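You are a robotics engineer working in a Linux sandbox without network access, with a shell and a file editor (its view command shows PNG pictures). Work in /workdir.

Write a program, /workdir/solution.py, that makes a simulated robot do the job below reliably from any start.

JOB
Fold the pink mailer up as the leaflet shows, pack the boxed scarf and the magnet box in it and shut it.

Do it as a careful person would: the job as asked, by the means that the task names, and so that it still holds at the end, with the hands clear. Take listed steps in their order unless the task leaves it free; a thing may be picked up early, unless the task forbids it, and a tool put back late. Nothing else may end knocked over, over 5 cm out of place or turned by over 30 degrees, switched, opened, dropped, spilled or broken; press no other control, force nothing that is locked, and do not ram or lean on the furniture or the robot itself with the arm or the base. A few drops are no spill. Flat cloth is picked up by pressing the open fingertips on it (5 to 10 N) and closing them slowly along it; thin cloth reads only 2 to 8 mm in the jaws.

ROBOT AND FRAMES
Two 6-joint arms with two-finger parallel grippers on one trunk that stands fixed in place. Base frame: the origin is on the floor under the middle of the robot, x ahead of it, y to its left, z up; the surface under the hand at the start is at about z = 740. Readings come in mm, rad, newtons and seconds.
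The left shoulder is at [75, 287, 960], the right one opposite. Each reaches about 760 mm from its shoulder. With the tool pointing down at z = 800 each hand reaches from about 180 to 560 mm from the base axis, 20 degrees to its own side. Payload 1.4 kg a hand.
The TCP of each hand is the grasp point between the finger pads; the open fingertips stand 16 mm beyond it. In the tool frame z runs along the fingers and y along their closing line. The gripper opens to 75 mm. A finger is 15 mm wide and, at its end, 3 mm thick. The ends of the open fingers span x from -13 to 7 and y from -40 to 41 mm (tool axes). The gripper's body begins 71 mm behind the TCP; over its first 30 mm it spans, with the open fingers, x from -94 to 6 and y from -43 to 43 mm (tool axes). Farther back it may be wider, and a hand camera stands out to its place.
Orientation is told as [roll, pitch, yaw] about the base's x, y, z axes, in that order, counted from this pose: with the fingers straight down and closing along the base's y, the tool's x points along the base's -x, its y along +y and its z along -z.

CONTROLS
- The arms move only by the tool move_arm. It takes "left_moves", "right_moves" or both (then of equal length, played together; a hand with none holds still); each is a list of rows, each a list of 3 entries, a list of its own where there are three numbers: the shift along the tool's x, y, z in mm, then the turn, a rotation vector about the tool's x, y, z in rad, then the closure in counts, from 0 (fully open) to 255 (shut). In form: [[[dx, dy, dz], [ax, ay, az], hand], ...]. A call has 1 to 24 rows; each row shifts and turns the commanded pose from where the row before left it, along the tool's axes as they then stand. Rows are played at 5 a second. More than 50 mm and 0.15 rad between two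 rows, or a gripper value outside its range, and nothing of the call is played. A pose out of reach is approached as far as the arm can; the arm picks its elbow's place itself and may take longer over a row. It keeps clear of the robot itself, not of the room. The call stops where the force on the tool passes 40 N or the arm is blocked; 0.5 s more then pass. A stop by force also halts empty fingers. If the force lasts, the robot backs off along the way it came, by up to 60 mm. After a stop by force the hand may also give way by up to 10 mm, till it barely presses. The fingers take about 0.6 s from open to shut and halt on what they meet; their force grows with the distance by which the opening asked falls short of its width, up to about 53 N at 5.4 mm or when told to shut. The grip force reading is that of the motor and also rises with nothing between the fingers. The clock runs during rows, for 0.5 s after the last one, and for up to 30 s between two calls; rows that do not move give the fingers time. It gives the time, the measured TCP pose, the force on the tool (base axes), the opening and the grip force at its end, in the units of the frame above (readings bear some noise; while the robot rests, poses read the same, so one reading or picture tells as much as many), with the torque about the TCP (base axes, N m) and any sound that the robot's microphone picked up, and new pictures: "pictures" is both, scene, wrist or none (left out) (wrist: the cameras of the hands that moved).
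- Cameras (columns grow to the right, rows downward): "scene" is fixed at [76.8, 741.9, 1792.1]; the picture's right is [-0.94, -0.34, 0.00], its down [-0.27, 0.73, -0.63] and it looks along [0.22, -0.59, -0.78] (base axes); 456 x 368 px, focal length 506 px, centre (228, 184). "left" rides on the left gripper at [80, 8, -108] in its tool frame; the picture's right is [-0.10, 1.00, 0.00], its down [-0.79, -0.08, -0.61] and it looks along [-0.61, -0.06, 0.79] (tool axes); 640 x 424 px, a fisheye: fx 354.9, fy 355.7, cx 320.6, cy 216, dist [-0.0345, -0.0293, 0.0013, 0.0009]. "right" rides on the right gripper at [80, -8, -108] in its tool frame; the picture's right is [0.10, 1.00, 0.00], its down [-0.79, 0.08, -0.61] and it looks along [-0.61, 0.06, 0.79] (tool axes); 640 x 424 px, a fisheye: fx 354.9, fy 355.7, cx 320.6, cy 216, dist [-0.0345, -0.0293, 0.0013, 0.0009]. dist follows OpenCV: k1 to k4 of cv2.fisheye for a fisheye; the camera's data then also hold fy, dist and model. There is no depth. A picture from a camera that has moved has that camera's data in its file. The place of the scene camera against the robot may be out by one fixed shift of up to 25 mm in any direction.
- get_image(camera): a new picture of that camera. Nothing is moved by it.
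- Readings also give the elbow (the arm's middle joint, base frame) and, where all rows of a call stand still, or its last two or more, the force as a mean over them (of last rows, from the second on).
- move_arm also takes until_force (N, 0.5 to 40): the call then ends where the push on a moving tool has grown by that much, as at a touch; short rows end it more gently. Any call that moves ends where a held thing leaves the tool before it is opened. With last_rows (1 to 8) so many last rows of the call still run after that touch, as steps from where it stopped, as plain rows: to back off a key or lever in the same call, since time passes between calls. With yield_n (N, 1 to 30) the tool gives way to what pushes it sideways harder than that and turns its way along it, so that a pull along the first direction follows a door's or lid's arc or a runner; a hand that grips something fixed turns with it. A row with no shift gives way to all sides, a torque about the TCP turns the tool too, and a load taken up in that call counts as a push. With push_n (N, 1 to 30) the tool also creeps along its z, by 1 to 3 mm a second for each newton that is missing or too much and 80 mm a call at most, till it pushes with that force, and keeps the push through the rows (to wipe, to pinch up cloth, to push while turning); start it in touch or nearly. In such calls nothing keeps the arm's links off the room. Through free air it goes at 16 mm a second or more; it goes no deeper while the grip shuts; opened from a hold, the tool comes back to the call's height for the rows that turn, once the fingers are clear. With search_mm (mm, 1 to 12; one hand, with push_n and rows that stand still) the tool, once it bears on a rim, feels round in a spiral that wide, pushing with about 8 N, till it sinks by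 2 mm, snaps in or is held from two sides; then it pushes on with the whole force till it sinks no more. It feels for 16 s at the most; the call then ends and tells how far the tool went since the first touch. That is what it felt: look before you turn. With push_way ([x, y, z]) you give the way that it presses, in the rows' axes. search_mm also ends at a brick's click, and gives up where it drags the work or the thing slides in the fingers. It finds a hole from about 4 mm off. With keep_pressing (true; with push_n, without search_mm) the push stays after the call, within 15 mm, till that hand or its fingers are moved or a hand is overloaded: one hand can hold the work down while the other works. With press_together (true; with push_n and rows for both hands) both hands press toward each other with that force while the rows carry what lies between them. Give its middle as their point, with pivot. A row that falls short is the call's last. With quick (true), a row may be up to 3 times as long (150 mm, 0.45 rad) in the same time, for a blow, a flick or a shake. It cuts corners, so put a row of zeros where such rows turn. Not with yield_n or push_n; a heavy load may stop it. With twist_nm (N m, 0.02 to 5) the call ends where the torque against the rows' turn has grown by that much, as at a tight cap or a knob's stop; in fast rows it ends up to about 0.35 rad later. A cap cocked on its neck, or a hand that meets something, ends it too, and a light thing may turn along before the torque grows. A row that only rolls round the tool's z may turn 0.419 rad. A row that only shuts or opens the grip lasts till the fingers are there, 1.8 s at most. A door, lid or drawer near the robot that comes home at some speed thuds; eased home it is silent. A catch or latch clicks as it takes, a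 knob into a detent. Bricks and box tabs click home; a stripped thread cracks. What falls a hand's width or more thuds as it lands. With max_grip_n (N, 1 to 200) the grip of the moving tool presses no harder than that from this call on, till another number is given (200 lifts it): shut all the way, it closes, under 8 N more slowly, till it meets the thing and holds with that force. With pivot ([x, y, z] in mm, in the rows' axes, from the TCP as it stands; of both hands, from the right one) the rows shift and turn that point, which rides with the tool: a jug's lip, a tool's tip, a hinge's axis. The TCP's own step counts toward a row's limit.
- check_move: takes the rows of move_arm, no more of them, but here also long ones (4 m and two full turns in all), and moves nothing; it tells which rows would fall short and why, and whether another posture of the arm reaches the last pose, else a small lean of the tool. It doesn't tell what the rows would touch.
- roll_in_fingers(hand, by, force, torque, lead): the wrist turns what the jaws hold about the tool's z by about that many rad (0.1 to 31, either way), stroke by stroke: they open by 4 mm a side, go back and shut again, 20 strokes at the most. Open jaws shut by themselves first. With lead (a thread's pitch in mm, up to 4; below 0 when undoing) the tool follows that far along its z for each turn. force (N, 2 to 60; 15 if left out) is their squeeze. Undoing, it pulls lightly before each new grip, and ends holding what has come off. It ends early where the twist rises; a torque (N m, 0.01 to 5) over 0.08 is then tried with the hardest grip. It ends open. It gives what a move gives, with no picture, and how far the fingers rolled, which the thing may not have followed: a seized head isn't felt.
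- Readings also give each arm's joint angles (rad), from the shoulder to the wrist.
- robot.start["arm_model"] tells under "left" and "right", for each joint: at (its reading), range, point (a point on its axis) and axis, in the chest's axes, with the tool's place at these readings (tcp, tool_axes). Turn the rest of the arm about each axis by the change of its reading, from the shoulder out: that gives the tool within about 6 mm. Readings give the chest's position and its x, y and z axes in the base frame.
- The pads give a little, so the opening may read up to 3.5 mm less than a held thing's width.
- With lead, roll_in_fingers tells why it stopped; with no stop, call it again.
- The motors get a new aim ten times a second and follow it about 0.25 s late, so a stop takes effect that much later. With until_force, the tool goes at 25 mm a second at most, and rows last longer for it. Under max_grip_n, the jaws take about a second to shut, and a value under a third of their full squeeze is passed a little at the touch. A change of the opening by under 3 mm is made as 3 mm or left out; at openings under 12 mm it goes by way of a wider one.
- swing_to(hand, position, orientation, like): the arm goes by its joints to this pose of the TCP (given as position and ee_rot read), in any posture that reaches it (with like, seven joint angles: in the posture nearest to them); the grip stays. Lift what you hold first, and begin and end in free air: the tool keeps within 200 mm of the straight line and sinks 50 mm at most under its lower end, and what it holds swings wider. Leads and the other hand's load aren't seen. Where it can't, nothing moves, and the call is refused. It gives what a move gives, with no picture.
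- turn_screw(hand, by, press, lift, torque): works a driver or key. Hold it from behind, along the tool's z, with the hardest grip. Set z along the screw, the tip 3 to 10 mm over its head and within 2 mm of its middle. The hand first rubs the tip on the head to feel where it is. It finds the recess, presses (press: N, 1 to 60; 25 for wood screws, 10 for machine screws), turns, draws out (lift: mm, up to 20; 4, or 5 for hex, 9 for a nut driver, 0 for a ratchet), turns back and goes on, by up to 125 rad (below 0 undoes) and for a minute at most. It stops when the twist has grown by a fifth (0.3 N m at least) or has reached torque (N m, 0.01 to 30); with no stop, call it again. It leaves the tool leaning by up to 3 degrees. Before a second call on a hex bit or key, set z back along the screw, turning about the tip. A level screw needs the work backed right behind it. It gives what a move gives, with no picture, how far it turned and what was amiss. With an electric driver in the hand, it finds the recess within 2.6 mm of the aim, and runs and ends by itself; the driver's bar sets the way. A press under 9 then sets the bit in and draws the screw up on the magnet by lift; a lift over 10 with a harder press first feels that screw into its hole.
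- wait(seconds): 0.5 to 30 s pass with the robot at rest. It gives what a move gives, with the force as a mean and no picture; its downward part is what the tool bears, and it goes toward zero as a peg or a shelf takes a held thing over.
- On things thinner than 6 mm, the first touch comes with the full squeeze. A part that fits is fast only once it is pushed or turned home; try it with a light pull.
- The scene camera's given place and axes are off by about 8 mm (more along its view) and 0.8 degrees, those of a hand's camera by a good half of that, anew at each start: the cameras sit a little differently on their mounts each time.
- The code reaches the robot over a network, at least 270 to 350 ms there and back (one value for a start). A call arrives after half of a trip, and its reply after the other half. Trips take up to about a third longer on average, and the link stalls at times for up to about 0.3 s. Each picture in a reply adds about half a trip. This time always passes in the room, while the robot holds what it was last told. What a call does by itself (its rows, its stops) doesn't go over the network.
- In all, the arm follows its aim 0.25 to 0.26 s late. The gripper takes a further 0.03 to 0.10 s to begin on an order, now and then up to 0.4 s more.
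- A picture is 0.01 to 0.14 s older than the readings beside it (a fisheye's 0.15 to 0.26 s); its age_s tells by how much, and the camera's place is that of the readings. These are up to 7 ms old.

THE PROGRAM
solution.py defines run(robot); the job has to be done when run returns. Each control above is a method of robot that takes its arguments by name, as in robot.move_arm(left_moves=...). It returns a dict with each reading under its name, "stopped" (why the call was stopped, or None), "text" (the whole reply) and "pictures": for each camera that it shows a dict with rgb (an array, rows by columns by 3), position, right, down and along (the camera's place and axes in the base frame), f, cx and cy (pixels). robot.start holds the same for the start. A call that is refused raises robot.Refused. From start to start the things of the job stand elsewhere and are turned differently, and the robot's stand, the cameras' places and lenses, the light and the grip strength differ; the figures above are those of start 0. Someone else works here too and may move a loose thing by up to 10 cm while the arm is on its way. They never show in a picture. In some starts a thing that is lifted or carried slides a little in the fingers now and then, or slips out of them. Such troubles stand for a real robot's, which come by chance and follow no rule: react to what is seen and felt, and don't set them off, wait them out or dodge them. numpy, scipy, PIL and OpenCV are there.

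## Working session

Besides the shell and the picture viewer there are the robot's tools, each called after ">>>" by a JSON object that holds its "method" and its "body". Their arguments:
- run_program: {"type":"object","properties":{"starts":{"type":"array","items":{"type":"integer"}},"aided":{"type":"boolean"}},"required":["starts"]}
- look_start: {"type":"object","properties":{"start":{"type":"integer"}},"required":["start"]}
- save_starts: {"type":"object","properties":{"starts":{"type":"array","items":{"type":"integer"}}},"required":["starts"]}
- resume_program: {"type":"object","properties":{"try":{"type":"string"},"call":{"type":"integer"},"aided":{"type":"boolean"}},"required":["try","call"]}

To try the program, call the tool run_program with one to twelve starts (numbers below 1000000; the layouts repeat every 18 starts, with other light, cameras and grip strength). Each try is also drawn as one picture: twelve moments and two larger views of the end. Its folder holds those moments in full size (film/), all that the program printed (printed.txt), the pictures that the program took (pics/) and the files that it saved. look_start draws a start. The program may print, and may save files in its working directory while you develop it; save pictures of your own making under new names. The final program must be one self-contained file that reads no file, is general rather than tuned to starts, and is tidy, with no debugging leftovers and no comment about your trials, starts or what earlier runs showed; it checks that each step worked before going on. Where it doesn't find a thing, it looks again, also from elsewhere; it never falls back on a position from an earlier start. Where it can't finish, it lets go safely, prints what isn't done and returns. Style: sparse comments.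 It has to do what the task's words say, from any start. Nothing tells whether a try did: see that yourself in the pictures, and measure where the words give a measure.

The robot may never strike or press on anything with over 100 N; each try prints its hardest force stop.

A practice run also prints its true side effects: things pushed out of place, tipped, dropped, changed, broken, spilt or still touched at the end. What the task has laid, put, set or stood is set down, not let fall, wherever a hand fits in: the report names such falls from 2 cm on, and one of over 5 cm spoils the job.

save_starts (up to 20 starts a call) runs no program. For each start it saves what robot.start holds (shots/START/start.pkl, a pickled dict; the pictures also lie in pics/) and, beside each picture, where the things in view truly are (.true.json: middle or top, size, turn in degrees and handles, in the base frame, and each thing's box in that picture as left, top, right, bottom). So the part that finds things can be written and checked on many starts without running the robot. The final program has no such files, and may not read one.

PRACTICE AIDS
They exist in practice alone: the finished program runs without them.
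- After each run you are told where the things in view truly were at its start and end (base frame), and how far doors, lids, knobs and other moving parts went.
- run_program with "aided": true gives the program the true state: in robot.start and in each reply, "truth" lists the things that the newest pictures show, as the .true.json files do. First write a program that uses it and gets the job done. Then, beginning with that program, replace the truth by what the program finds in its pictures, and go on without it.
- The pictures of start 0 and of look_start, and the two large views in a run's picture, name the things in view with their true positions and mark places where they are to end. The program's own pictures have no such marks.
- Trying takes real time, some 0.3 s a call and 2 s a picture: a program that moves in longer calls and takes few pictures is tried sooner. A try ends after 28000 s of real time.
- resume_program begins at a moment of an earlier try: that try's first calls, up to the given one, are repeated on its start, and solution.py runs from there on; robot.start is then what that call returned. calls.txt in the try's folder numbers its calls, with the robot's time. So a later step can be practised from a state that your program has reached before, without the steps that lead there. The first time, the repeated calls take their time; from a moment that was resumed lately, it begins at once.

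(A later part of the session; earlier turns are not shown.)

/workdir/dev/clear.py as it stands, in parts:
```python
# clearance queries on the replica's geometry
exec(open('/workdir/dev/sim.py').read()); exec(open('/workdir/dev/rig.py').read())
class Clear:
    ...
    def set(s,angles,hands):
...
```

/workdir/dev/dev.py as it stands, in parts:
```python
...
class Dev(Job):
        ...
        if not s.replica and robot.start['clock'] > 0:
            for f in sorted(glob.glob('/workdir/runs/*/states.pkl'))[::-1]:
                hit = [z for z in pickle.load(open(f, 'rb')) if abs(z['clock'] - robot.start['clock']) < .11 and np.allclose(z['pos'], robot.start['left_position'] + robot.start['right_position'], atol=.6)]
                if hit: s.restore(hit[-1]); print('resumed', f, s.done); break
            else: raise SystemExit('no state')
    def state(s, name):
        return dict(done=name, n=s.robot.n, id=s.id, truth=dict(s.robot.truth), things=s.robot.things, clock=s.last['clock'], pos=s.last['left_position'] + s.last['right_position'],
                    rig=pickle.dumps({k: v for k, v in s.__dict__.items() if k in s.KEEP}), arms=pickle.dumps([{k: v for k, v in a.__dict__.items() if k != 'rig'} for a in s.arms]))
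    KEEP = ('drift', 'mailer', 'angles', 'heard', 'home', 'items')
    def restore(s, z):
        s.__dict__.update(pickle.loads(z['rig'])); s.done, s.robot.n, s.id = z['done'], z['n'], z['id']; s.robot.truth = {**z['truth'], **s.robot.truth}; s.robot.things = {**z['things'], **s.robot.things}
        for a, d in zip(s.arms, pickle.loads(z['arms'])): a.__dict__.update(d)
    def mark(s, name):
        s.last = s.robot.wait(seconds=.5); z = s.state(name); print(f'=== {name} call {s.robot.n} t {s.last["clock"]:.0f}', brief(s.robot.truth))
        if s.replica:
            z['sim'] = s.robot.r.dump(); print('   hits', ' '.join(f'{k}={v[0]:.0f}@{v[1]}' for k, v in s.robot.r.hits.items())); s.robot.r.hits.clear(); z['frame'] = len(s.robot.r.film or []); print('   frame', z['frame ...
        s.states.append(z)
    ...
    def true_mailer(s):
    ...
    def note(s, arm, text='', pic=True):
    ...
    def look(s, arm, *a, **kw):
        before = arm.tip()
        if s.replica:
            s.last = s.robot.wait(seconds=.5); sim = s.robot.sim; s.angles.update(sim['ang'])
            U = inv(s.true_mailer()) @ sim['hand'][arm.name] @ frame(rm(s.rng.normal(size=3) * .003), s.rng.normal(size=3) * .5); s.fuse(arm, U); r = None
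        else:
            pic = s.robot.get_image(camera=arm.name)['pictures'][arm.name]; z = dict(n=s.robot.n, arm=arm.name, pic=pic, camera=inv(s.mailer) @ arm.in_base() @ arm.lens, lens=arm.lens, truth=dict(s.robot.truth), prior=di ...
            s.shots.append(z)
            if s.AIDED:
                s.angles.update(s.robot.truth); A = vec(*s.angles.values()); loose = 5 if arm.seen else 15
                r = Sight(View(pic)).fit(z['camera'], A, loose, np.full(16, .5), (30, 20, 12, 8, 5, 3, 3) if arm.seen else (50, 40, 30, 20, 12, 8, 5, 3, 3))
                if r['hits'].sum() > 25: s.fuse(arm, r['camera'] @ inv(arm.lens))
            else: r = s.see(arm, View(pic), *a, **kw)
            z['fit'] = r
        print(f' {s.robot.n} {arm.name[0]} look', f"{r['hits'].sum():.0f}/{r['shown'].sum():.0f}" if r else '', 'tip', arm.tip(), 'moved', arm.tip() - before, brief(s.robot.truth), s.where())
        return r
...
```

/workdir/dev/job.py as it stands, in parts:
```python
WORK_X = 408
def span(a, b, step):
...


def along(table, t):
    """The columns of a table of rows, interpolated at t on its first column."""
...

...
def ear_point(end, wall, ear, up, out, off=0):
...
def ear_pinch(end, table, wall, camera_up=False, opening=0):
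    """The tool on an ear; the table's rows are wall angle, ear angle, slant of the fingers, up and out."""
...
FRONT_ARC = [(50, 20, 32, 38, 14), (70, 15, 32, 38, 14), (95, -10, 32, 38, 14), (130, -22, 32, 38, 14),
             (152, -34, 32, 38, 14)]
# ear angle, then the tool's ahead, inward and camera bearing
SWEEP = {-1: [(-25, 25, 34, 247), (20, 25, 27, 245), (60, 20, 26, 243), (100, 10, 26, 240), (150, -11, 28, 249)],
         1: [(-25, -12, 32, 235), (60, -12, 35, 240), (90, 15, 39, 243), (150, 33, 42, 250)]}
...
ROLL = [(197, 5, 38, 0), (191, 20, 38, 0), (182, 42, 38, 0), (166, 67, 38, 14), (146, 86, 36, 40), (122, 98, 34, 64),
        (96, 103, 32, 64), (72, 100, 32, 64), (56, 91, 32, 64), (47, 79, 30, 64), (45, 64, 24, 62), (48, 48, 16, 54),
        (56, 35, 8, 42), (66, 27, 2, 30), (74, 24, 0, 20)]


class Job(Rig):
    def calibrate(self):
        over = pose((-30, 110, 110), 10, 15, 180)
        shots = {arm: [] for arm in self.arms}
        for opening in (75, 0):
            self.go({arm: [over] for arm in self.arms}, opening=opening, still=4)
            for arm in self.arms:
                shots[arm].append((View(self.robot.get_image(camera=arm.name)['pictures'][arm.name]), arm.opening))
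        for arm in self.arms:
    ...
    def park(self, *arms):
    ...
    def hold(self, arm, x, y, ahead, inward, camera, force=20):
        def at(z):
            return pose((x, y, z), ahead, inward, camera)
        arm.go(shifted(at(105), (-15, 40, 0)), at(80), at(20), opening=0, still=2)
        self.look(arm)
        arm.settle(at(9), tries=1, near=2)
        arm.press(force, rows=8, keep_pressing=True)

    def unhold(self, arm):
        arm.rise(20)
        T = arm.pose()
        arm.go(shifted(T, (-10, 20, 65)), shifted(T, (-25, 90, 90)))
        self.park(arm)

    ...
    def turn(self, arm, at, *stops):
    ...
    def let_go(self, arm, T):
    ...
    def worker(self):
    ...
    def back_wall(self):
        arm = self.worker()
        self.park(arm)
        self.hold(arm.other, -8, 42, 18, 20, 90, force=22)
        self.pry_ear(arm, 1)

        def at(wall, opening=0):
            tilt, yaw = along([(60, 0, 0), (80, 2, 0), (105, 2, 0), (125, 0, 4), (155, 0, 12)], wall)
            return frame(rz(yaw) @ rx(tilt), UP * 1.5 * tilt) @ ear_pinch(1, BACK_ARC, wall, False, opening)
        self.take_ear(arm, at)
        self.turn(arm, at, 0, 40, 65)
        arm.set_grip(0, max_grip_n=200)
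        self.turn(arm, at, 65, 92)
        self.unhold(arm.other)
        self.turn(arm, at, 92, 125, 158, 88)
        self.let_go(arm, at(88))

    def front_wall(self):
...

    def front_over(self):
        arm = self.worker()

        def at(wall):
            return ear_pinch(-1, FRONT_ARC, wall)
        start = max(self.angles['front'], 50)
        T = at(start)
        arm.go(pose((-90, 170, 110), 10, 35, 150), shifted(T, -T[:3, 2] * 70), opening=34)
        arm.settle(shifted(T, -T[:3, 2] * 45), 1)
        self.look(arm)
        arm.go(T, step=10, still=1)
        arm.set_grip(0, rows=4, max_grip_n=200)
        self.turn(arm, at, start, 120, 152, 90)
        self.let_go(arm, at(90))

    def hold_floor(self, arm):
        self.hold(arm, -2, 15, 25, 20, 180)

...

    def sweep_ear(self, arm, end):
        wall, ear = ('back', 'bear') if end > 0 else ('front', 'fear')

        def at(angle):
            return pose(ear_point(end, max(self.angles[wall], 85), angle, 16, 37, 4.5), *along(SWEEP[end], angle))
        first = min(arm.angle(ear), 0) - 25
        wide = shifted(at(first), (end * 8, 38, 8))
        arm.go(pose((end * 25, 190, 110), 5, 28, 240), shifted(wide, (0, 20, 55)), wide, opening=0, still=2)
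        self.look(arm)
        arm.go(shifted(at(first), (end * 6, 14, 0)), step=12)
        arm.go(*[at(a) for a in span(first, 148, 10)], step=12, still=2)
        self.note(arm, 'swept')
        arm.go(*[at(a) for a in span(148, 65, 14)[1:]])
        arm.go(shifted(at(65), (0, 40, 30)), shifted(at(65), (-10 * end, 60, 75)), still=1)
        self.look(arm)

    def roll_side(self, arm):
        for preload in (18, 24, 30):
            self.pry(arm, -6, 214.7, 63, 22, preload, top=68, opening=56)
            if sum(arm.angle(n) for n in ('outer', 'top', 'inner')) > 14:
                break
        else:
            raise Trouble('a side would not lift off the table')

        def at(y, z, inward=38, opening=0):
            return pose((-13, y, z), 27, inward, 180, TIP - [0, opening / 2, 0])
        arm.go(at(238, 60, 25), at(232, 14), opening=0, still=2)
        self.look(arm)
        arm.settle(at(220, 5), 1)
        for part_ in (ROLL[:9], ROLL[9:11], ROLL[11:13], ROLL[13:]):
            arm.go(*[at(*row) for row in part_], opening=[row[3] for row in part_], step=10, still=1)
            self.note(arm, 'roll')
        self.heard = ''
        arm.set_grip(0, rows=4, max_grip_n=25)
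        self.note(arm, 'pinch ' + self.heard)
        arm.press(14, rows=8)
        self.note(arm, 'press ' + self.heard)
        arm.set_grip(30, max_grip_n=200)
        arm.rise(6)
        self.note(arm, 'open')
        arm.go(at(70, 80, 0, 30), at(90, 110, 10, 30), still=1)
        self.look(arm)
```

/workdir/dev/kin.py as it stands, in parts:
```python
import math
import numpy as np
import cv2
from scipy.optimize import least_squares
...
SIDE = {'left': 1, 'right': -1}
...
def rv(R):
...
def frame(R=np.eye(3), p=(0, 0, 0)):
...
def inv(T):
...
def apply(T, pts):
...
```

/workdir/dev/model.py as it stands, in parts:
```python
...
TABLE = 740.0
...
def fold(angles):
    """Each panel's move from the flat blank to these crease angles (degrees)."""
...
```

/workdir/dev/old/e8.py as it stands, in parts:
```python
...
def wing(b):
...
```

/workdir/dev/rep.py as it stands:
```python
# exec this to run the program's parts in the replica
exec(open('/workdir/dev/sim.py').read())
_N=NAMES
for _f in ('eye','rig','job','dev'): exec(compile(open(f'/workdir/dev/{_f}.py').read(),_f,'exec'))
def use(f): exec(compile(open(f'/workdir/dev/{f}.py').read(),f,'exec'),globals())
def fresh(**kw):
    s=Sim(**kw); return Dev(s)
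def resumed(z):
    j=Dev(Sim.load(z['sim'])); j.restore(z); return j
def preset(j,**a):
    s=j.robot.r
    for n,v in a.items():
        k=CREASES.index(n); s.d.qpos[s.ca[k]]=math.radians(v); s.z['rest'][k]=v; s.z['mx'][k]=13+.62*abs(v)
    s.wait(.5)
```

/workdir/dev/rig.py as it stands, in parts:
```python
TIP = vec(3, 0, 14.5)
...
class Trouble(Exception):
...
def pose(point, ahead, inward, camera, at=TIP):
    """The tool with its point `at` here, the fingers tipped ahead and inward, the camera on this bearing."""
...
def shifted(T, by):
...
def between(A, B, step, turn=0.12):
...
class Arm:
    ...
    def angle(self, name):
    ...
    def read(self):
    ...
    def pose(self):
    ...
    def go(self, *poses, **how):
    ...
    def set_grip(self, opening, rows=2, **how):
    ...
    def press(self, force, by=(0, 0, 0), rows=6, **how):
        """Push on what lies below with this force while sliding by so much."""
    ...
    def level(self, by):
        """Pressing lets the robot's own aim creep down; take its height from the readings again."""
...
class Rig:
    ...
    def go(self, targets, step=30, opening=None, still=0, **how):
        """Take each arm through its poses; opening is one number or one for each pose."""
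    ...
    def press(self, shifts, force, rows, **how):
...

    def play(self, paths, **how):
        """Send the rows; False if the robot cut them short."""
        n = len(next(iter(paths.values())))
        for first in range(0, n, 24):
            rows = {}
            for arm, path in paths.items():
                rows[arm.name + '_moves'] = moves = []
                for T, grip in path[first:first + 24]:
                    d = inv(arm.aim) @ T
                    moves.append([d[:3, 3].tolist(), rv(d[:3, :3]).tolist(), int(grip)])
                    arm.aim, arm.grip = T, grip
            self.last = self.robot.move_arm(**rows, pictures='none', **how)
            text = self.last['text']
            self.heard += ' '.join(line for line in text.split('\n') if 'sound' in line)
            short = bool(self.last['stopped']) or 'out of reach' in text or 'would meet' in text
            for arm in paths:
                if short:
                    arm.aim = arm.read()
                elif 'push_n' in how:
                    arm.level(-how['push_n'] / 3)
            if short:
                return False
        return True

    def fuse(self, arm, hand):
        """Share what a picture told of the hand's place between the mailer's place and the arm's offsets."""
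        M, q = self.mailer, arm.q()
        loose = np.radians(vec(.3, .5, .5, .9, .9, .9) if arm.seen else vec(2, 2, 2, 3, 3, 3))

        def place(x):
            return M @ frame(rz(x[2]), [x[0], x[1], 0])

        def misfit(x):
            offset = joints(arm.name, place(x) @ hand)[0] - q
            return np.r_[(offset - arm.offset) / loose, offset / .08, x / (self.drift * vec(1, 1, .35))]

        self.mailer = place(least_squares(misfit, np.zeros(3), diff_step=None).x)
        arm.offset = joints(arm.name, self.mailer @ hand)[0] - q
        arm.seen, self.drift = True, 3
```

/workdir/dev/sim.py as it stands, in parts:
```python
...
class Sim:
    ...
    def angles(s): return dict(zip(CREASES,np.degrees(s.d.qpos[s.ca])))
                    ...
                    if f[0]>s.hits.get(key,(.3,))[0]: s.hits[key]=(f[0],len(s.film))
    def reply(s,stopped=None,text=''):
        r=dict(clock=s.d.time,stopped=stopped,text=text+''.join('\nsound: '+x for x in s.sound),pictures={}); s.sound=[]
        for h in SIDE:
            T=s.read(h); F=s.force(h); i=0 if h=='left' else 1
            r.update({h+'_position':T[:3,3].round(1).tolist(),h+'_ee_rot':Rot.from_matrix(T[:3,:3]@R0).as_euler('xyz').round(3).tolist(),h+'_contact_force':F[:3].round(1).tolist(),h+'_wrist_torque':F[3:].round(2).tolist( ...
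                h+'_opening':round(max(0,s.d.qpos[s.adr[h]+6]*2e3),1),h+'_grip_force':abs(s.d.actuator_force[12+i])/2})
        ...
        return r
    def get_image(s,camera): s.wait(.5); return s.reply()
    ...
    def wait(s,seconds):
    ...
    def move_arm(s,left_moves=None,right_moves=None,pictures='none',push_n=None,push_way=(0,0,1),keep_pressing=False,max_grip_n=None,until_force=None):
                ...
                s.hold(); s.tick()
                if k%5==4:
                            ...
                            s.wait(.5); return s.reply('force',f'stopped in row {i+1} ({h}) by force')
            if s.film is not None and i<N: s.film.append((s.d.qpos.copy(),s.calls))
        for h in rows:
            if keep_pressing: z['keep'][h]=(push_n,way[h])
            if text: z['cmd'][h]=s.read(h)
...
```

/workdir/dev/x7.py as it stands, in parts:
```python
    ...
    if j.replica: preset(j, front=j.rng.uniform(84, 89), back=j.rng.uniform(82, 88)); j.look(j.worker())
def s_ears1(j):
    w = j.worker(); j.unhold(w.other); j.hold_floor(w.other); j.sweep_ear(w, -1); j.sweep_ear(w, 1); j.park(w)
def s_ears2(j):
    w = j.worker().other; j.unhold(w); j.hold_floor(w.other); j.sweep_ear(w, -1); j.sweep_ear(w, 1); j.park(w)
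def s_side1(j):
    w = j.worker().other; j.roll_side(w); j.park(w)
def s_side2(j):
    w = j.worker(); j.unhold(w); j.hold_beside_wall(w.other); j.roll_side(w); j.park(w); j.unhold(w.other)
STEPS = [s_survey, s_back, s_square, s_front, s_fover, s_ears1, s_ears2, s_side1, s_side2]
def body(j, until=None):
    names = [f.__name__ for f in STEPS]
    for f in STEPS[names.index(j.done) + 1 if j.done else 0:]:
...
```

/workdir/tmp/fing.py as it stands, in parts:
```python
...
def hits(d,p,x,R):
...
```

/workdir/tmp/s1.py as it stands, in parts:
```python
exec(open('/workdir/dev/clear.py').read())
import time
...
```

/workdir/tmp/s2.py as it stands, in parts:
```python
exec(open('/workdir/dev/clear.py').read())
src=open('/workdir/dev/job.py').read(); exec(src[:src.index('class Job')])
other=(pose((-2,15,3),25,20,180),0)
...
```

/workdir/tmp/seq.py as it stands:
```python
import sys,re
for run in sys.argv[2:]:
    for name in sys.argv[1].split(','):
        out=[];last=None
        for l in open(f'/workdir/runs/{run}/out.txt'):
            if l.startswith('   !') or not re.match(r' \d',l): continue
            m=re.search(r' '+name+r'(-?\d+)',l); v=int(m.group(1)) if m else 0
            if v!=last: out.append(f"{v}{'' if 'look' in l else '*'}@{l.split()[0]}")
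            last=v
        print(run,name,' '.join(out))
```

View /workdir/runs/018_start13/film.png

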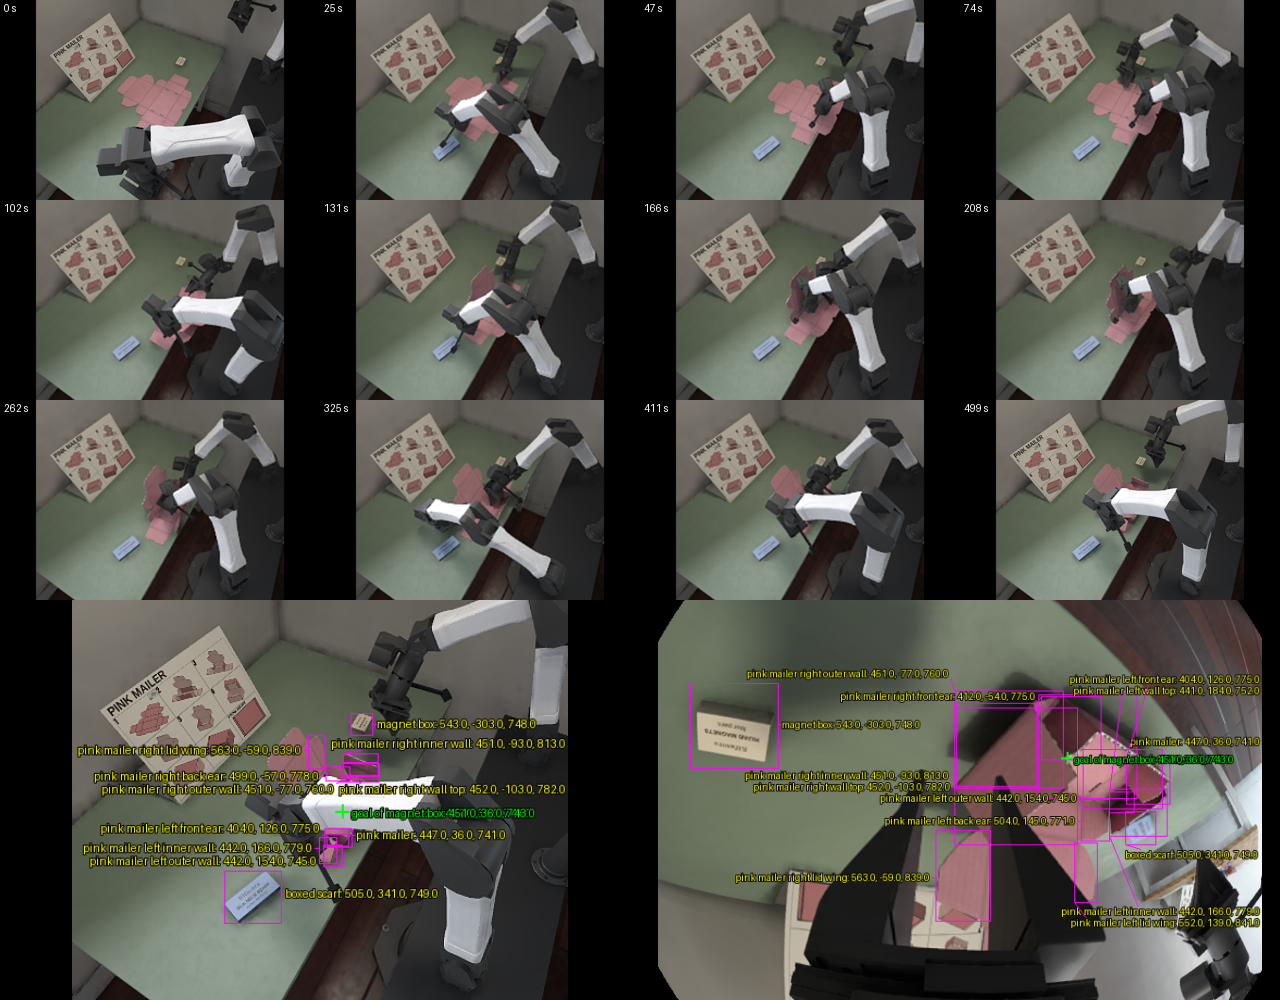

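```bash
cd /workdir && python tmp/seq.py fearL,fearR,bearL,bearR 018_start9 018_start0 018_start13 017_start2| cut -c1-330; sed -n '/s_fover/,/s_ears2/p' runs/018_start9/out.txt | cut -c1-200 | sed 's/ tilt 0//'; cat runs/018_start9/printed.txt | head; grep -h 'turn 1[3-6]' runs/017_start[25]/out.txt | cut -c1-150
```

```text
018_start9 fearL 0@7 3*@41 0@53 -30*@119 -12*@121 172*@166 94@169 122*@175 94@178
018_start9 fearR 0@7 56*@86 26@88 41*@98 36*@100 20*@102 33*@104 26@107 -18*@117 -30*@119 -5*@121 3@124 6*@139 4@142 -4*@148 -3*@198
018_start9 bearL 0@7 -2*@41 -4*@46 -20*@48 -9@57 -8*@98 -4@171 -5*@175
018_start9 bearR 0@7 13*@22 42*@34 34*@38 0*@41 -14*@46 -29*@48 -6*@50 -5@53 -2@171
018_start0 fearL 0@7 48*@95 21@97 43*@106 35*@108 19*@110 32*@112 22@115 -17*@125 -31*@127 -4*@129 0@132 3*@147 -3*@156
018_start0 fearR 0@7 2*@46 3*@51 0@63 -36*@127 -15*@129 -14*@156 -13@171 139*@174 76@177 107*@183 77@186
018_start0 bearL 0@7 2*@22 57*@32 26@34 42*@44 44*@46 38*@48 5*@51 -15*@56 -29*@58 -5*@60 -4@63 0*@183
018_start0 bearR 0@7 -2*@51 -3*@56 -20*@58 -9@67 -2@179
018_start13 fearL 0@7 3*@57 2*@62 0@69 -37*@135 -16*@137 -15@179 135*@182 72@185 94*@224 101*@226 90*@230 94*@232 95*@235 72@237
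018_start13 fearR 0@7 56*@102 26@104 42*@114 32*@116 12*@118 28*@120 27@123 -20*@133 -34*@135 -6*@137 0@140 152*@155 83@158 82@174 88*@273 102*@275 89*@277 90*@281 83@288
018_start13 bearL 0@7 -2*@57 -19*@64 -8@73 -6*@164 24*@191 20@194 24*@222 12*@224 8*@226 7*@228 8*@230 7*@232 18@237
018_start13 bearR 0@7 43*@38 18@40 42*@50 41*@52 33*@54 0*@57 -12*@62 -28*@64 -6*@66 122*@164 63@167 88*@273 100*@275 88*@277 89*@279 90*@281 67@288
017_start2 fearL 0@7 48*@22 21@24 36*@33 42*@36 30*@40 16*@42 0*@44 26*@46 16@49 24*@59 6*@61 -12*@63 -19*@65 -25*@67 -29*@69 -34*@71 -41*@73 -20*@75 -8*@77
017_start2 fearR 0@7 -21*@69 -43*@71 -52*@73 -25*@75
017_start2 bearL 0@7
017_start2 bearR 0@7 2*@42 0*@46
=== s_fover call 125 t 204 fearL-12 fearR3 front79 bearL-8 bearR-5 back72 wingR-16
 130 l look 174/232 tip [-7.1 23.3 22.9] moved [-0.2  5.6 -0.1] fearL-12 fearR3 front79 bearL-8 bearR-5 back72 wingR-16 M [422.0, 84.0] -7
   ! 133 stopped in row 6 (left hand): the force on the tool passed its limit at 40 N (the readings are from after the stop); the commanded pose is now the measured one
 136 r look 97/116 tip [-81.6 155.   23.9] moved [-1.9  0.4  0.8] fearL-12 fearR3 front79 bearL-8 bearR-5 back71 wingR-16 M [427.0, 78.0] -7
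 139 r swept tip [-24.3  54.   13. ] o 0.0 F [-5.1, -3.7, 2.8] fearL-12 fearR6 front90 bearL-8 bearR-5 back69 wingR-16 M [452.0, 93.0] 14
 142 r look 16/168 tip [ -3.4 162.4  91.4] moved [0. 0. 0.] fearL-12 fearR4 front79 bearL-8 bearR-5 back69 wingR-16 M [452.0, 93.0] 14
 144 r look 2/120 tip [ 91.1 152.5  14.5] moved [0. 0. 0.] fearL-12 fearR4 front79 bearL-8 bearR-5 back69 wingR-16 M [452.0, 93.0] 14
 148 r swept tip [36.1 55.3 18.1] o 0.0 F [-1.2, -0.9, 2.5] fearL-12 fearR-4 front69 bearL-8 bearR-5 back69 wingR-16 M [445.0, 105.0] 11
 151 r look 3/168 tip [ 24.2 163.9  84.7] moved [0. 0. 0.] fearL-12 fearR-4 front69 bearL-8 bearR-5 back69 wingR-16 M [445.0, 104.0] 10
=== s_ears1 call 153 t 260 fearL-12 fearR-4 front69 bearL-8 bearR-5 back69 wingR-16
 158 r look 4/113 tip [ 2.9 11.9 18.4] moved [0. 0. 0.] fearL-12 fearR-4 front69 bearL-8 bearR-5 back69 wingR-16 M [445.0, 104.0] 10
 163 l look 12/116 tip [-92.6 152.6  25. ] moved [0. 0. 0.] fearL-12 fearR-4 front68 bearL-8 bearR-5 back69 wingR-16 M [452.0, 112.0] 10
 166 l swept tip [-30.9  61.2  19. ] o 0.0 F [-4.3, 0.3, 2.6] fearL172 fearR-4 front67 bearL-8 bearR-5 back67 wingR-16 M [457.0, 113.0] 8
 169 l look 16/178 tip [-16.8 168.4  95. ] moved [0. 0. 0.] fearL94 fearR-4 front62 bearL-8 bearR-5 back67 wingR-16 M [458.0, 114.0] 8
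 171 l look 9/128 tip [ 93.7 159.6  23.9] moved [0. 0. 0.] fearL94 fearR-4 front62 bearL-4 bearR-2 back35 wingR-16 M [460.0, 113.0] 6
 175 l swept tip [26.6 57.2 19.2] o 0.0 F [4.2, 0.9, -4.3] fearL122 fearR-4 front62 bearL-5 bearR-2 back44 wingR-16 M [461.0, 113.0] 6
 178 l look 25/234 tip [ 11.8 166.1  96.9] moved [0. 0. 0.] fearL94 fearR-4 front62 bearL-5 bearR-2 back44 wingR-16 M [461.0, 113.0] 6
=== s_ears2 call 180 t 314 fearL94 fearR-4 front62 bearL-5 bearR-2 back44 wingR-16
 ~^^^
  File "solution.py", line 962, in s_side1
    w = j.worker().other; j.roll_side(w); j.park(w)
                          ~~~~~~~~~~~^^^
  File "solution.py", line 831, in roll_side
    raise Trouble('a side would not lift off the table')
<run_path>.Trouble: a side would not lift off the table

 67 l turn 135 g60 tip [-35.4 100.4  27.1] o 2.0 F [-6.1, 4.2, 3.7] fearL-25 front135 M [384.0, -27.0] -1 tilt 0
 69 l turn 145 g60 tip [-31.2 100.2  24. ] o 2.0 F [-6.2, 4.3, 5.0] fearR-21 fearL-29 front144 M [384.0, -27.0] -1 tilt 0
 71 l turn 155 g60 tip [-26.  100.8  21.6] o 2.3 F [-8.8, 5.7, 10.9] fearR-43 fearL-34 front151 M [386.0, -26.0] -2 tilt 0
 73 l turn 165 g60 tip [-26.3  99.6  23. ] o 4.3 F [-7.9, 6.7, 15.4] fearR-52 fearL-41 front153 back2 M [386.0, -26.0] -2 tilt 2
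 75 l turn 130 g60 tip [-37.6 101.   28.9] o 2.0 F [4.3, 1.2, 2.8] fearR-25 fearL-20 front129 M [388.0, -26.0] 2 tilt 0
 68 l turn 135 g60 tip [-34.8  98.9  32.4] o 2.1 F [-6.4, 3.5, 7.0] front135 fearL-24 M [433.0, -28.0] -1 tilt 0
 70 l turn 145 g59 tip [-30.5  98.1  30. ] o 2.1 F [-6.3, 3.6, 6.3] fearR-23 front145 fearL-28 M [433.0, -28.0] -1 tilt 0
 72 l turn 155 g59 tip [-26.3  98.2  28.8] o 2.5 F [-10.7, 7.0, 11.7] fearR-44 front151 fearL-33 M [435.0, -27.0] -1 tilt 0
 74 l turn 165 g60 tip [-25.4  96.4  30.3] o 4.8 F [-11.1, 5.6, 16.6] fearR-55 front154 fearL-41 M [435.0, -27.0] -1 tilt 1
 76 l turn 130 g60 tip [-38.8  97.3  32.6] o 2.1 F [5.4, 1.4, 4.8] fearR-26 front131 fearL-19 M [438.0, -27.0] 4 tilt 0
```

```bash
cd /workdir && python - <<'E'
s=open('/workdir/dev/rig.py').read()
a=s.index("    def play("); b=s.index("    def fuse(")
s=s[:a]+'''    def play(self, paths, **how):
        """Send the rows; False if the robot cut them short."""
        n, first = len(next(iter(paths.values()))), 0
        while first < n:
            rows = {}
            for arm, path in paths.items():
                rows[arm.name + '_moves'] = moves = []
                for T, grip in path[first:first + 24]:
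                    T = between(arm.aim, T, 48, .145)[0]
                    d = inv(arm.aim) @ T
                    moves.append([d[:3, 3].tolist(), rv(d[:3, :3]).tolist(), int(grip)])
                    arm.aim, arm.grip = T, grip
            self.last = self.robot.move_arm(**rows, pictures='none', **how)
            text = self.last['text']
            self.heard += ' '.join(line for line in text.split('\\n') if 'sound' in line)
            short = bool(self.last['stopped']) or 'out of reach' in text or 'would meet' in text
            for arm in paths:
                if short:
                    arm.aim = arm.read()
                elif 'push_n' in how:
                    arm.level(-how['push_n'] / 3)
            slipped = re.search(r'stopped in row (\\d+).*left the tool', text)
            if short and not slipped:
                return False
            first += int(slipped[1]) if slipped else 24
        return True

'''+s[b:]
open('/workdir/dev/rig.py','w').write(s)
s=open('/workdir/dev/kin.py').read()
s=s.replace("import math\n","import math\nimport re\n",1)
open('/workdir/dev/kin.py','w').write(s)
s=open('/workdir/dev/dev.py').read()
s=s.replace("""            pic = s.robot.get_image(camera=arm.name)['pictures'][arm.name]; z = dict(""","""            pic = s.robot.get_image(camera=arm.name)['pictures'][arm.name]
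            if s.AIDED:
                now = s.true_mailer(); s.mailer = now @ inv(getattr(s, 'was', now)) @ s.mailer; s.was = now
            z = dict(""").replace("KEEP = ('drift',","KEEP = ('was', 'drift',")
open('/workdir/dev/dev.py','w').write(s)
s=open('/workdir/dev/job.py').read()
s=s.replace("""        arm.press(force, rows=8, keep_pressing=True)
""","""        for less in (0, 3, 6):
            arm.press(5, rows=4)
            if arm.press(force - less, rows=6, keep_pressing=True):
                return
        raise Trouble('the mailer could not be held down')
""").replace(", force=22)",")")
s=s.replace("""            return pose(ear_point(end, max(self.angles[wall], 85), angle, 16, 37, 4.5), *along(SWEEP[end], angle))""",
"""            lean = along([(0, self.angles[wall]), (40, 86), (100, 86), (160, 78)], angle)[0]
            return pose(ear_point(end, lean, angle, 16, 37, 4.5), *along(SWEEP[end], angle))""")
s=s.replace("span(first, 148, 10)","span(first, 156, 10)").replace("span(148, 65, 14)","span(156, 65, 14)")
s=s.replace("""    def roll_side(""","""    def nudge_walls(self, arm):
        \"\"\"Push both walls upright from outside, the back one by the lid's wing.\"\"\"
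        def front(angle):
            return pose(ear_point(-1, angle, 0, 42, -12, 4.5), 22, 25, 245)

        def back(angle):
            F = fold({**self.angles, 'back': angle, 'wingL': arm.angle('wing')})
            return pose(apply(F['wingL'], [176, 113, -3]), -3, 42, 95)
        for at, wall in ((front, 'front'), (back, 'back')):
            first = self.angles[wall] - (22 if wall == 'front' else 10)
            arm.go(pose((0, 200, 140), 5, 30, 170), shifted(at(first), (0, 55, 35)), at(first), opening=0, still=1)
            arm.go(*[at(a) for a in span(first, 97, 6)], step=10, still=1)
            self.note(arm, 'nudged')
            arm.go(*[at(a) for a in span(97, 68, 6)], shifted(at(68), (0, 55, 35)), step=15)
        self.look(arm)

    def roll_side(""")
s=s.replace("for preload in (18, 24, 30):","for preload in (24, 29, 34):")
s=s.replace("(56, 35, 8, 42), (66, 27, 2, 30), (74, 24, 0, 20)]","(56, 35, 12, 42), (66, 27, 8, 30), (74, 24, 4, 20)]")
s=s.replace("self.turn(arm, at, 92, 125, 158, 88)\n        self.let_go(arm, at(88))","self.turn(arm, at, 92, 125, 145, 155, 165, 130, 97)\n        self.let_go(arm, at(97))")
s=s.replace("self.turn(arm, at, start, 120, 152, 90)\n        self.let_go(arm, at(90))","self.turn(arm, at, start, *stops)\n        self.let_go(arm, at(stops[-1]))")
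s=s.replace("def front_over(self):","def front_over(self, stops=(120, 145, 155, 165, 130, 97)):")
s=s.replace("(152, -34, 32, 38, 14)]","(165, -38, 32, 37, 14)]")
open('/workdir/dev/job.py','w').write(s)
s=open('/workdir/dev/x7.py').read()
s=s.replace("w = j.worker().other; j.roll_side(w); j.park(w)","w = j.worker().other; j.nudge_walls(w); j.roll_side(w); j.park(w)")
s=s.replace("def body(j, until=None):\n","""def again(j, *stops, hold=0):
    w = j.worker(); at = lambda a: ear_pinch(-1, FRONT_ARC, a); start = max(j.angles['front'], 50); T = at(start)
    w.go(shifted(T, -T[:3, 2] * 55), opening=34, still=1); w.go(T, step=10, still=1); w.set_grip(0, rows=4, max_grip_n=200)
    j.turn(w, at, start, *stops[:-1])
    if hold: j.robot.wait(seconds=hold); j.note(w, 'held', False)
    j.turn(w, at, *stops[-2:]); j.let_go(w, at(stops[-1])); T = at(stops[-1]); w.go(shifted(T, -T[:3, 2] * 85), still=2); j.look(w)
def s_test1(j):
    j.front_over((152, 90)); again(j, 100, 97); again(j, 152, 97, hold=15); again(j, 165, 97); again(j, 165, 97, hold=15); again(j, 165, 97)
def s_test2(j):
    j.front_over(); again(j, 100, 90); again(j, 76, 75); again(j, 66, 65); again(j, 79, 80); again(j, 90, 91); again(j, 56, 55); again(j, 91, 92); again(j, 120, 97)
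def body(j, until=None):
    global STEPS
    if j.id in (2, 5): STEPS = [s_survey, s_front, s_test1 if j.id == 2 else s_test2]
""")
open('/workdir/dev/x7.py','w').write(s)
E
SHOW='===|hits|!|nudged' python dev/var.py x7 - s_side2 abcd | sed 's/wing[LR]-[0-9]*//; s/[fb]ear[LR][6-9][0-9] //g; s/[lr]_f0:floor=[0-9@]* //g; s/[lr]_f0:\(table\|[fb]ear.\|inner.\|outer.\)=[0-9@]* *//g; s/[^ ]*=[0-4]@[0-9]* *//g' | grep -v -e click -e 'ears1 call' -e survey -e square -e 'hits *$' -e 's_front' -e s_back
```

```text
a    hits l_f2:wingL=18@152
a    hits l_f1:fearL=17@415 
a === s_fover call 110 t 164 front85 back83 lid2 fearL-8 bearL-9  fearR-30 bearR-27
a    hits l_f2:wingL=6@517 l_f2:bearL=18@517
a === s_ears2 call 164 t 260 front85 back83 lid2  bearR78
a  166 f917 r nudged tip [-58.   74.5  43.6] o 0 F [-9.5, -0.3, 4.3] front92 back83 lid2  M [ 424. -150.] 0 tilt 0
a  170 f963 r nudged tip [ 44.5 115.3 120.7] o 0 F [16.3, -2.5, 1.2] front85 back81 lid10  wingR31 M [ 423. -151.] -1 tilt 0
a === s_side1 call 197 t 321 front85 back83  outerR90 topR90 innerR90 wingR11
a    hits l_f2:lid=7@959 r_f1:innerR=27@1095
a === s_side2 call 234 t 377 front85 back85 lid2 outerL90 topL90 innerL90  outerR90 topR90 innerR90 wingR11
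a    hits l_f1:innerL=26@1259
b    hits r_f2:wingR=18@219
b    hits r_f0:front=10@469 r_f1:fearR=9@532 
b === s_fover call 146 t 206 front88 back84 fearL-30 bearL-28 fearR-8 bearR-10 
b    hits r_f2:wingR=11@638 r_f2:bearR=19@638
b === s_ears2 call 200 t 302 front88 back83 
b  202 f1038 l nudged tip [-58.6  71.7  42.8] o 0 F [-13.1, 1.5, 7.4] front92 back82  M [421.  43.] -3 tilt 0
b  206 f1086 l nudged tip [ 50.4 114.6 120.4] o 0 F [16.4, 1.3, 0.3] front88 back79 lid12 wingL26  M [421.  43.] -2 tilt 0
b === s_side1 call 233 t 363 front88 back83 lid-2 outerL90 topL90 innerL90 wingL8 
b    hits l_f0:front=6@1037 r_f2:lid=8@1084 l_f1:innerL=27@1219
b === s_side2 call 270 t 419 front88 back85 outerL90 topL90 innerL90 wingL8 outerR90 topR90 innerR90 
b    hits r_f1:innerR=7@1388
c    ! 39 stopped in row 3 (left) by force
c    hits l_f1:bearL=9@114 l_f2:wingL=22@197 l_motor:slab=37@198
c    ! 102 stopped in row 2 (left) by force
c    hits l_f1:fearL=13@470 
c === s_fover call 129 t 186 front88 back86 fearL-7 bearL-21  fearR-32 bearR-30
c    hits l_f2:bearL=32@578
c === s_ears2 call 182 t 282 front88 back83  bearR84
c    hits l_rail:fearL=5@853 r_cam:wingR=7@896 
c  184 f979 r nudged tip [-58.1  73.1  44. ] o 0 F [-12.9, -3.0, 9.1] front92 back83  M [ 424. -114.] 5 tilt 0
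c  188 f1025 r nudged tip [ 48.8 113.8 120.4] o 0 F [17.4, -0.7, 0.6] front88 back80 lid10  wingR28 M [ 424. -115.] 4 tilt 0
c === s_side1 call 215 t 342 front88 back83  outerR90 topR90 innerR90 wingR9
c    hits r_f0:front=6@978 l_f2:lid=7@1024 r_f1:innerR=27@1156
c === s_side2 call 252 t 398 front88 back87 outerL90 topL90 innerL90  outerR90 topR90 innerR90 wingR9
c    hits l_f1:innerL=14@1326
d    hits r_f2:wingR=16@154
d    hits r_f1:fearR=11@418
d === s_fover call 111 t 164 front85 back83 fearL-31 bearL-30 fearR-8 bearR-12 
d    hits r_f2:bearR=21@514 r_f2:wingR=7@515
d === s_ears2 call 164 t 259 front84 back83 
d    hits r_rail:fearR=5@757 l_cam:wingL=5@831 l_f1:bearL=8@832 
d  166 f913 l nudged tip [-58.9  69.9  43.6] o 0 F [-9.0, -0.0, 4.0] front91 back83  M [427.  93.] -3 tilt 0
d  170 f961 l nudged tip [ 45.6 112.3 119.7] o 0 F [16.9, 0.8, 0.6] front85 back83 lid8 wingL30  M [427.  94.] -2 tilt 0
d === s_side1 call 197 t 320 front85 back83 outerL90 topL90 innerL90 wingL11 
d    hits r_f2:lid=8@957 l_f1:innerL=8@1093
d === s_side2 call 234 t 376 front85 back84 outerL90 topL90 innerL90 wingL11 outerR90 topR90 innerR90 
d    hits r_f1:innerR=10@1261
```

```bash
cd /workdir && python - <<'E'
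s=open('/workdir/dev/job.py').read()
a=s.index("    def hold_floor("); b=s.index("    def sweep_ear(")
s=s[:a]+'''    def hold_side(self, arm):
        self.hold(arm, -2, 124, 8, 14, 90, force=14)

    def hold_floor(self, arm):
        self.hold(arm, -3, 42, 10, 20, 90)

'''+s[b:]
s=s.replace("""        self.unhold(arm.other)
        self.turn(arm, at, 92, 125,""","""        self.unhold(arm.other)
        self.mailer = frame(p=[WORK_X, self.mailer[1, 3], TABLE])
        arm.go(at(100), step=10)
        self.turn(arm, at, 100, 125,""")
s=s.replace("""        for part_ in (ROLL[:9], ROLL[9:11], ROLL[11:13], ROLL[13:]):
            arm.go(*[at(*row) for row in part_], opening=[row[3] for row in part_], step=10, still=1)
            self.note(arm, 'roll')
""","""        for k, part_ in enumerate((ROLL[:6], ROLL[6:9], ROLL[9:11], ROLL[11:12], ROLL[12:13], ROLL[13:])):
            arm.go(*[at(*row) for row in part_], opening=[row[3] for row in part_], step=10, still=1)
            self.note(arm, 'roll')
            if k == 2:
                self.unhold(arm.other)
""")
s=s.replace("""        arm.press(14, rows=8)
        self.note(arm, 'press ' + self.heard)
""","""        for force, grip in ((6, 25), (14, 25), (20, 200)):
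            arm.press(force, rows=6, max_grip_n=grip)
            self.note(arm, 'press ' + self.heard)
""")
s=s.replace("""        arm.go(shifted(T, (-10, 20, 65)), shifted(T, (-25, 90, 90)))""","""        arm.go(shifted(T, (-10, 10, 70)), shifted(T, (-25, 90, 95)))""")
open('/workdir/dev/job.py','w').write(s)
s=open('/workdir/dev/x7.py').read()
a=s.index("def s_ears1"); b=s.index("STEPS = [s_survey, s_back")
s=s[:a]+'''def s_ears1(j):
    w = j.worker(); j.park(w); j.unhold(w.other); j.hold_side(w.other); j.sweep_ear(w, -1); j.sweep_ear(w, 1); j.park(w)
def s_ears2(j):
    w = j.worker().other; j.unhold(w); j.hold_side(w.other); j.sweep_ear(w, -1); j.sweep_ear(w, 1); j.park(w)
def s_nudge(j):
    w = j.worker().other; j.unhold(w.other); j.hold_floor(w.other); j.nudge_walls(w); j.park(w)
def s_side1(j):
    w = j.worker().other; j.roll_side(w); j.park(w)
def s_side2(j):
    w = j.worker(); j.hold_floor(w.other); j.roll_side(w); j.park(w)
'''+s[b:]
s=s.replace("s_ears2, s_side1","s_ears2, s_nudge, s_side1")
open('/workdir/dev/x7.py','w').write(s)
E
cat > dev/flt.sh <<'E'
sed 's/wing[LR]-[0-9]*//; s/[fb]ear[LR][7-9][0-9] //g; s/[lr]_f0:floor=[0-9@]* //g; s/[lr]_f0:\(table\|[fb]ear.\|inner.\|outer.\)=[0-9@]* *//g; s/[^ ]*=[0-4]@[0-9]* *//g; s/ tilt 0//; s/outer\(.\)90 top.90 inner.90/LATCH\1/g' | grep -v -e '! [0-9]* sound' -e 'ears1 call' -e survey -e 'hits *$' -e 's_front'
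E
SHOW='===|hits|!|nudged' python dev/var.py x7 - s_side2 abcd | sh dev/flt.sh
```

```text
a === s_back call 45 t 67 back79 lid3 bearL-9  bearR-27
a    hits l_f2:wingL=18@152
a === s_square call 63 t 89 back79 lid3 bearL-9  bearR-27
a    hits l_f1:fearL=17@412 
a === s_fover call 111 t 164 front85 back83 lid3 fearL-8 bearL-9  fearR-30 bearR-27
a    hits l_f2:wingL=7@513 l_f2:bearL=17@513
a === s_ears2 call 165 t 263 front87 back83 lid3  wingR16
a    hits l_f1:fearL=7@874 r_rail:wingR=6@872 r_f0:floor=6@877
a  176 f980 r nudged tip [-58.4  74.3  45. ] o 0 F [-9.6, -0.8, 4.9] front92 back83 lid3  wingR16 M [ 415. -140.] -2
a  180 f1026 r nudged tip [ 28.  115.2 120.4] o 0 F [12.1, -2.2, 1.4] front85 back92 lid9  wingR23 M [ 415. -141.] -2
a === s_nudge call 184 t 301 front85 back83 lid3  wingR16
a === s_side1 call 216 t 349 front86 back84 lid3  LATCHR wingR16
a    hits r_f1:innerR=8@1184
a === s_side2 call 254 t 406 front85 back85 lid3 LATCHL  LATCHR wingR16
a    hits l_f1:innerL=6@1380
b === s_back call 63 t 89 back80 lid2 bearL-28 bearR-10 
b    hits r_f2:wingR=18@219
b === s_square call 80 t 110 back80 lid2 bearL-28 bearR-10 
b    hits r_f0:front=10@416 
b === s_fover call 129 t 187 front88 back86 lid2 fearL-30 bearL-28 fearR-8 bearR-10 
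b    hits r_f2:wingR=9@582 r_f2:bearR=18@582
b === s_ears2 call 182 t 284 front89 back87 lid2 wingL17 
b    hits r_f1:fearR=7@937 l_rail:wingL=6@934 l_f0:floor=6@938
b  193 f1046 l nudged tip [-58.   71.9  44.6] o 0 F [-12.4, 2.1, 6.9] front92 back87 lid2 wingL17  M [415.  26.] -4
b  197 f1092 l nudged tip [ 32.8 114.  120.7] o 0 F [13.3, 1.2, 1.4] front88 back92 lid8 wingL23  M [416.  26.] -4
b === s_nudge call 201 t 322 front88 back87 lid2 wingL17 
b    hits l_f0:front=8@1044 
b === s_side1 call 233 t 371 front88 back86 lid2 LATCHL wingL17 
b    hits l_f2:wingL=5@1160 l_f1:innerL=6@1257 l_f1:outerL=6@1235
b === s_side2 call 271 t 428 front88 back86 lid2 LATCHL wingL17 LATCHR 
b    hits r_f1:outerR=6@1427 r_f1:innerR=7@1449
c === s_back call 46 t 69 back80 bearL-12  bearR-31
c    hits l_f1:bearL=9@114 l_f2:wingL=24@194
c === s_square call 48 t 72 back80 bearL-12  bearR-31
c === s_fover call 96 t 148 front84 back86 fearL-7 bearL-12  fearR-32 bearR-31
c    hits l_f2:wingL=17@467 l_f2:bearL=20@466
c === s_ears2 call 150 t 247 front84 back87  wingR20
c    hits r_rail:wingR=5@825 
c  161 f937 r nudged tip [-58.4  73.   45.2] o 0 F [-12.7, -1.4, 9.3] front92 back87  wingR20 M [410. -97.] 3
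c  165 f983 r nudged tip [ 31.  113.9 121.1] o 0 F [12.2, -1.3, 1.5] front84 back92 lid5  wingR26 M [410. -97.] 3
c === s_nudge call 169 t 285 front84 back87  wingR20
c    hits r_f0:front=6@936 
c === s_side1 call 201 t 333 front83 back74 lid6  outerR87 topR39 innerR103 wingR62
c    hits r_f2:wingR=17@1147 r_rail:wingR=28@1147 
c    ! 202 stopped in row 13 (right) by force
c === TROUBLE the right arm does not reach [-3. 42.  9.] ['hold_floor', 'hold', 'settle', 'within_reach'] front84 back74 lid6  outerR89 topR54 innerR125 wingR62
c    hits r_f1:front=25@1172 r_f1:outerR=68@1172
d === s_back call 46 t 68 back80 bearL-30 bearR-12 
d    hits r_f2:wingR=16@154
d === s_square call 48 t 71 back80 bearL-30 bearR-12 
d    hits r_f1:fearR=11@361
d === s_fover call 96 t 146 front84 back86 fearL-31 bearL-30 fearR-7 bearR-12 
d    hits r_f2:wingR=5@460 r_f2:bearR=23@460
d === s_ears2 call 150 t 245 front84 back87 wingL19 
d    hits r_f1:fearR=13@816 r_f1:bearR=13@816 l_rail:wingL=5@812 
d  161 f925 l nudged tip [-56.7  71.   45.8] o 0 F [-8.8, -1.6, 4.2] front90 back87 wingL19  M [405.  80.] 0
d  165 f971 l nudged tip [ 30.5 113.2 121. ] o 0 F [12.1, 3.1, 0.9] front84 back92 lid8 wingL29  M [405.  80.] 0
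d === s_nudge call 169 t 282 front84 back87 wingL19 
d === s_side1 call 201 t 331 front84 back85 outerL86 topL58 innerL95 wingL19 
d    hits l_f1:innerL=6@1130 
d    ! 202 stopped in row 14 (left) by force
d === TROUBLE the left arm does not reach [-3. 42.  9.] ['hold_floor', 'hold', 'settle', 'within_reach'] front85 back86 lid3 outerL90 topL91 innerL91 wingL19 
d    hits l_f2:front=17@1162 l_f2:outerL=24@1162 l_f1:outerL=20@1162
```

```bash
cd /workdir && sed -n '/s_nudge/,$p' tmp/d.txt | grep -v look | cut -c1-220 | sh dev/flt.sh | head -14; python - <<'E'
s=open('/workdir/dev/sim.py').read()
if 'def gap' not in s:
    s=s.replace("    def reply(s,","""    def gap(s):
        if not hasattr(s,'_pairs'):
            G={h:[s.m.geom(f'{h}_{n}').id for n in ('fore','w1','w2','motor','rail','cam','fing1_1','fing-1_1','fing1_2','fing-1_2')] for h in SIDE}; s._pairs=[(a,b) for a in G['left'] for b in G['right']]
        P=s.d.geom_xpos; r=s.m.geom_rbound
        return min([(mujoco.mj_geomDistance(s.m,s.d,a,b,.06,None)*1e3,s.m.geom(a).name[5:]+'-'+s.m.geom(b).name[6:]) for a,b in s._pairs if np.linalg.norm(P[a]-P[b])<r[a]+r[b]+.05]+[(60,'')])
    def reply(s,""")
    s=s.replace("            if s.film is not None and i<N: s.film.append((s.d.qpos.copy(),s.calls))","""            if s.film is not None and i<N:
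                s.film.append((s.d.qpos.copy(),s.calls)); g,pair=s.gap()
                if 1e-3<g<min(40,s.hits.get('GAP '+pair,(99,))[0]): s.hits['GAP '+pair]=(g,len(s.film))""")
open('/workdir/dev/sim.py','w').write(s)
E
cat > tmp/s2.py <<'E'
exec(open('/workdir/dev/clear.py').read())
src=open('/workdir/dev/job.py').read(); exec(src[:src.index('class Job')])
C=Clear((447,39),3)
def gap(w,o,h): C.set({}, {'right':(w,o),'left':(h,0)}); mujoco.mj_kinematics(C.m,C.d); return C.sim.gap()
print('real stop',gap(pose((-13,66,27),27,2,180,TIP-[0,15,0]),30,pose((-24,18,3),16,10,180)),gap(pose((-13,74,24),27,0,180,TIP-[0,10,0]),20,pose((-24,18,3),16,10,180)))
for h in [(-2,15,25,20,180),(-3,42,10,20,90),(5,50,10,20,90),(5,50,5,22,90)]:
    H=pose((h[0],h[1],3),*h[2:])
    print(h,[gap(pose(ear_point(end,82,e,16,37,4.5),*along(SWEEP[end],e)),0,H) for end in(-1,1) for e in (100,156)],[gap(pose((-13,y,z),27,i,180,TIP-[0,o/2,0]),o,H) for y,z,i,o in ROLL[10:]])
E
python tmp/s2.py | sed 's/np.float64//g; s/\([0-9]\)\.[0-9]*/\1/g'
```

```text
=== s_nudge call 169 t 282 front84 back87 wingL19 
   frame 990
 176 f1038 l pried tip [  0.5 130.9  67.8] o 56.0 F [-2.6, 4.0, 1.8] front84 back87 topL14 innerL75 wingL19  M [406.  80.] 0
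 183 f1071 l roll tip [-12.3 151.2  78. ] o 64.0 F [8.4, 8.3, -1.5] front84 back82 outerL41 topL12 innerL57 wingL30  M [406.  80.] 0
 184 f1080 l roll tip [-11.9  79.3  77.9] o 64.1 F [1.5, 3.7, 7.4] front84 back86 outerL82 topL12 innerL58 wingL19  M [406.  80.] 0
 185 f1085 l roll tip [-11.7  66.7  56.1] o 62.1 F [1.6, 2.8, 8.4] front84 back86 outerL86 topL30 innerL67 wingL19  M [406.  80.] 0
 189 f1107 l roll tip [-11.7  65.7  44.3] o 54.1 F [-8.2, 4.7, 4.4] front84 back86 outerL83 topL48 innerL69 wingL19  M [406.  77.] 0
 190 f1110 l roll tip [-10.7  66.4  35.4] o 42.1 F [-5.6, 3.4, 7.3] front84 back86 outerL83 topL53 innerL83 wingL19  M [406.  72.] -1
 191 f1113 l roll tip [-9.9 72.1 27.4] o 20.2 F [-7.9, 4.2, 6.4] front84 back87 outerL87 topL66 innerL98 wingL19  M [407.  72.] -1
 192 f1117 l pinch  tip [-10.2  76.9  26.2] o 9.4 F [-4.6, 2.4, 5.7] front85 back87 outerL89 topL72 innerL109 wingL19  M [407.  70.] 0 tilt 4
 193 f1123 l press  tip [-10.2  76.9  26.2] o 9.4 F [-5.6, 3.1, 11.1] front85 back87 outerL89 topL72 innerL109 wingL19  M [407.  70.] 0 tilt 4
 194 f1129 l press  tip [-10.1  76.8  26.2] o 9.4 F [-8.1, 4.7, 21.9] front85 back87 outerL89 topL72 innerL109 wingL19  M [407.  70.] 0 tilt 4
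 195 f1135 l press  tip [-9.6 76.8 26. ] o 9.3 F [-9.6, 5.7, 28.3] front85 back87 outerL89 topL72 innerL109 wingL19  M [408.  70.] 0 tilt 5
 197 f1139 l open tip [-12.6  76.2  22.6] o 30.2 F [5.7, -2.3, -5.0] front84 back87 outerL87 topL63 innerL93 wingL19  M [405.  81.] -0 tilt 1
real stop (26, 'rail-rail') (26, 'rail-rail')
(-2, 15, 25, 20, 180) [(60, ''), (60, ''), (60, ''), (60, '')] [(46, 'rail-fing1_1'), (44, 'rail-fing1_1'), (45, 'rail-fing1_2'), (46, 'rail-rail'), (0, 'rail-fing1_2')]
(-3, 42, 10, 20, 90) [(56, 'rail-cam'), (40, 'rail-cam'), (60, ''), (37, 'rail-cam')] [(0, 'rail-fing1_1'), (17, 'fing-1_2-fing1_2'), (18, 'fing-1_2-fing1_2'), (18, 'fing-1_2-rail'), (15, 'fing-1_2-rail')]
(5, 50, 10, 20, 90) [(60, ''), (46, 'rail-cam'), (60, ''), (45, 'rail-cam')] [(28, 'fing-1_2-fing1_1'), (26, 'fing-1_2-fing1_2'), (27, 'fing-1_2-fing1_2'), (0, 'fing-1_2-fing1_2'), (24, 'fing-1_2-rail')]
(5, 50, 5, 22, 90) [(60, ''), (46, 'rail-cam'), (60, ''), (48, 'rail-cam')] [(33, 'fing-1_2-fing1_1'), (30, 'fing-1_2-fing1_2'), (0, 'fing-1_2-fing1_1'), (31, 'fing-1_2-rail'), (27, 'fing-1_2-rail')]
```

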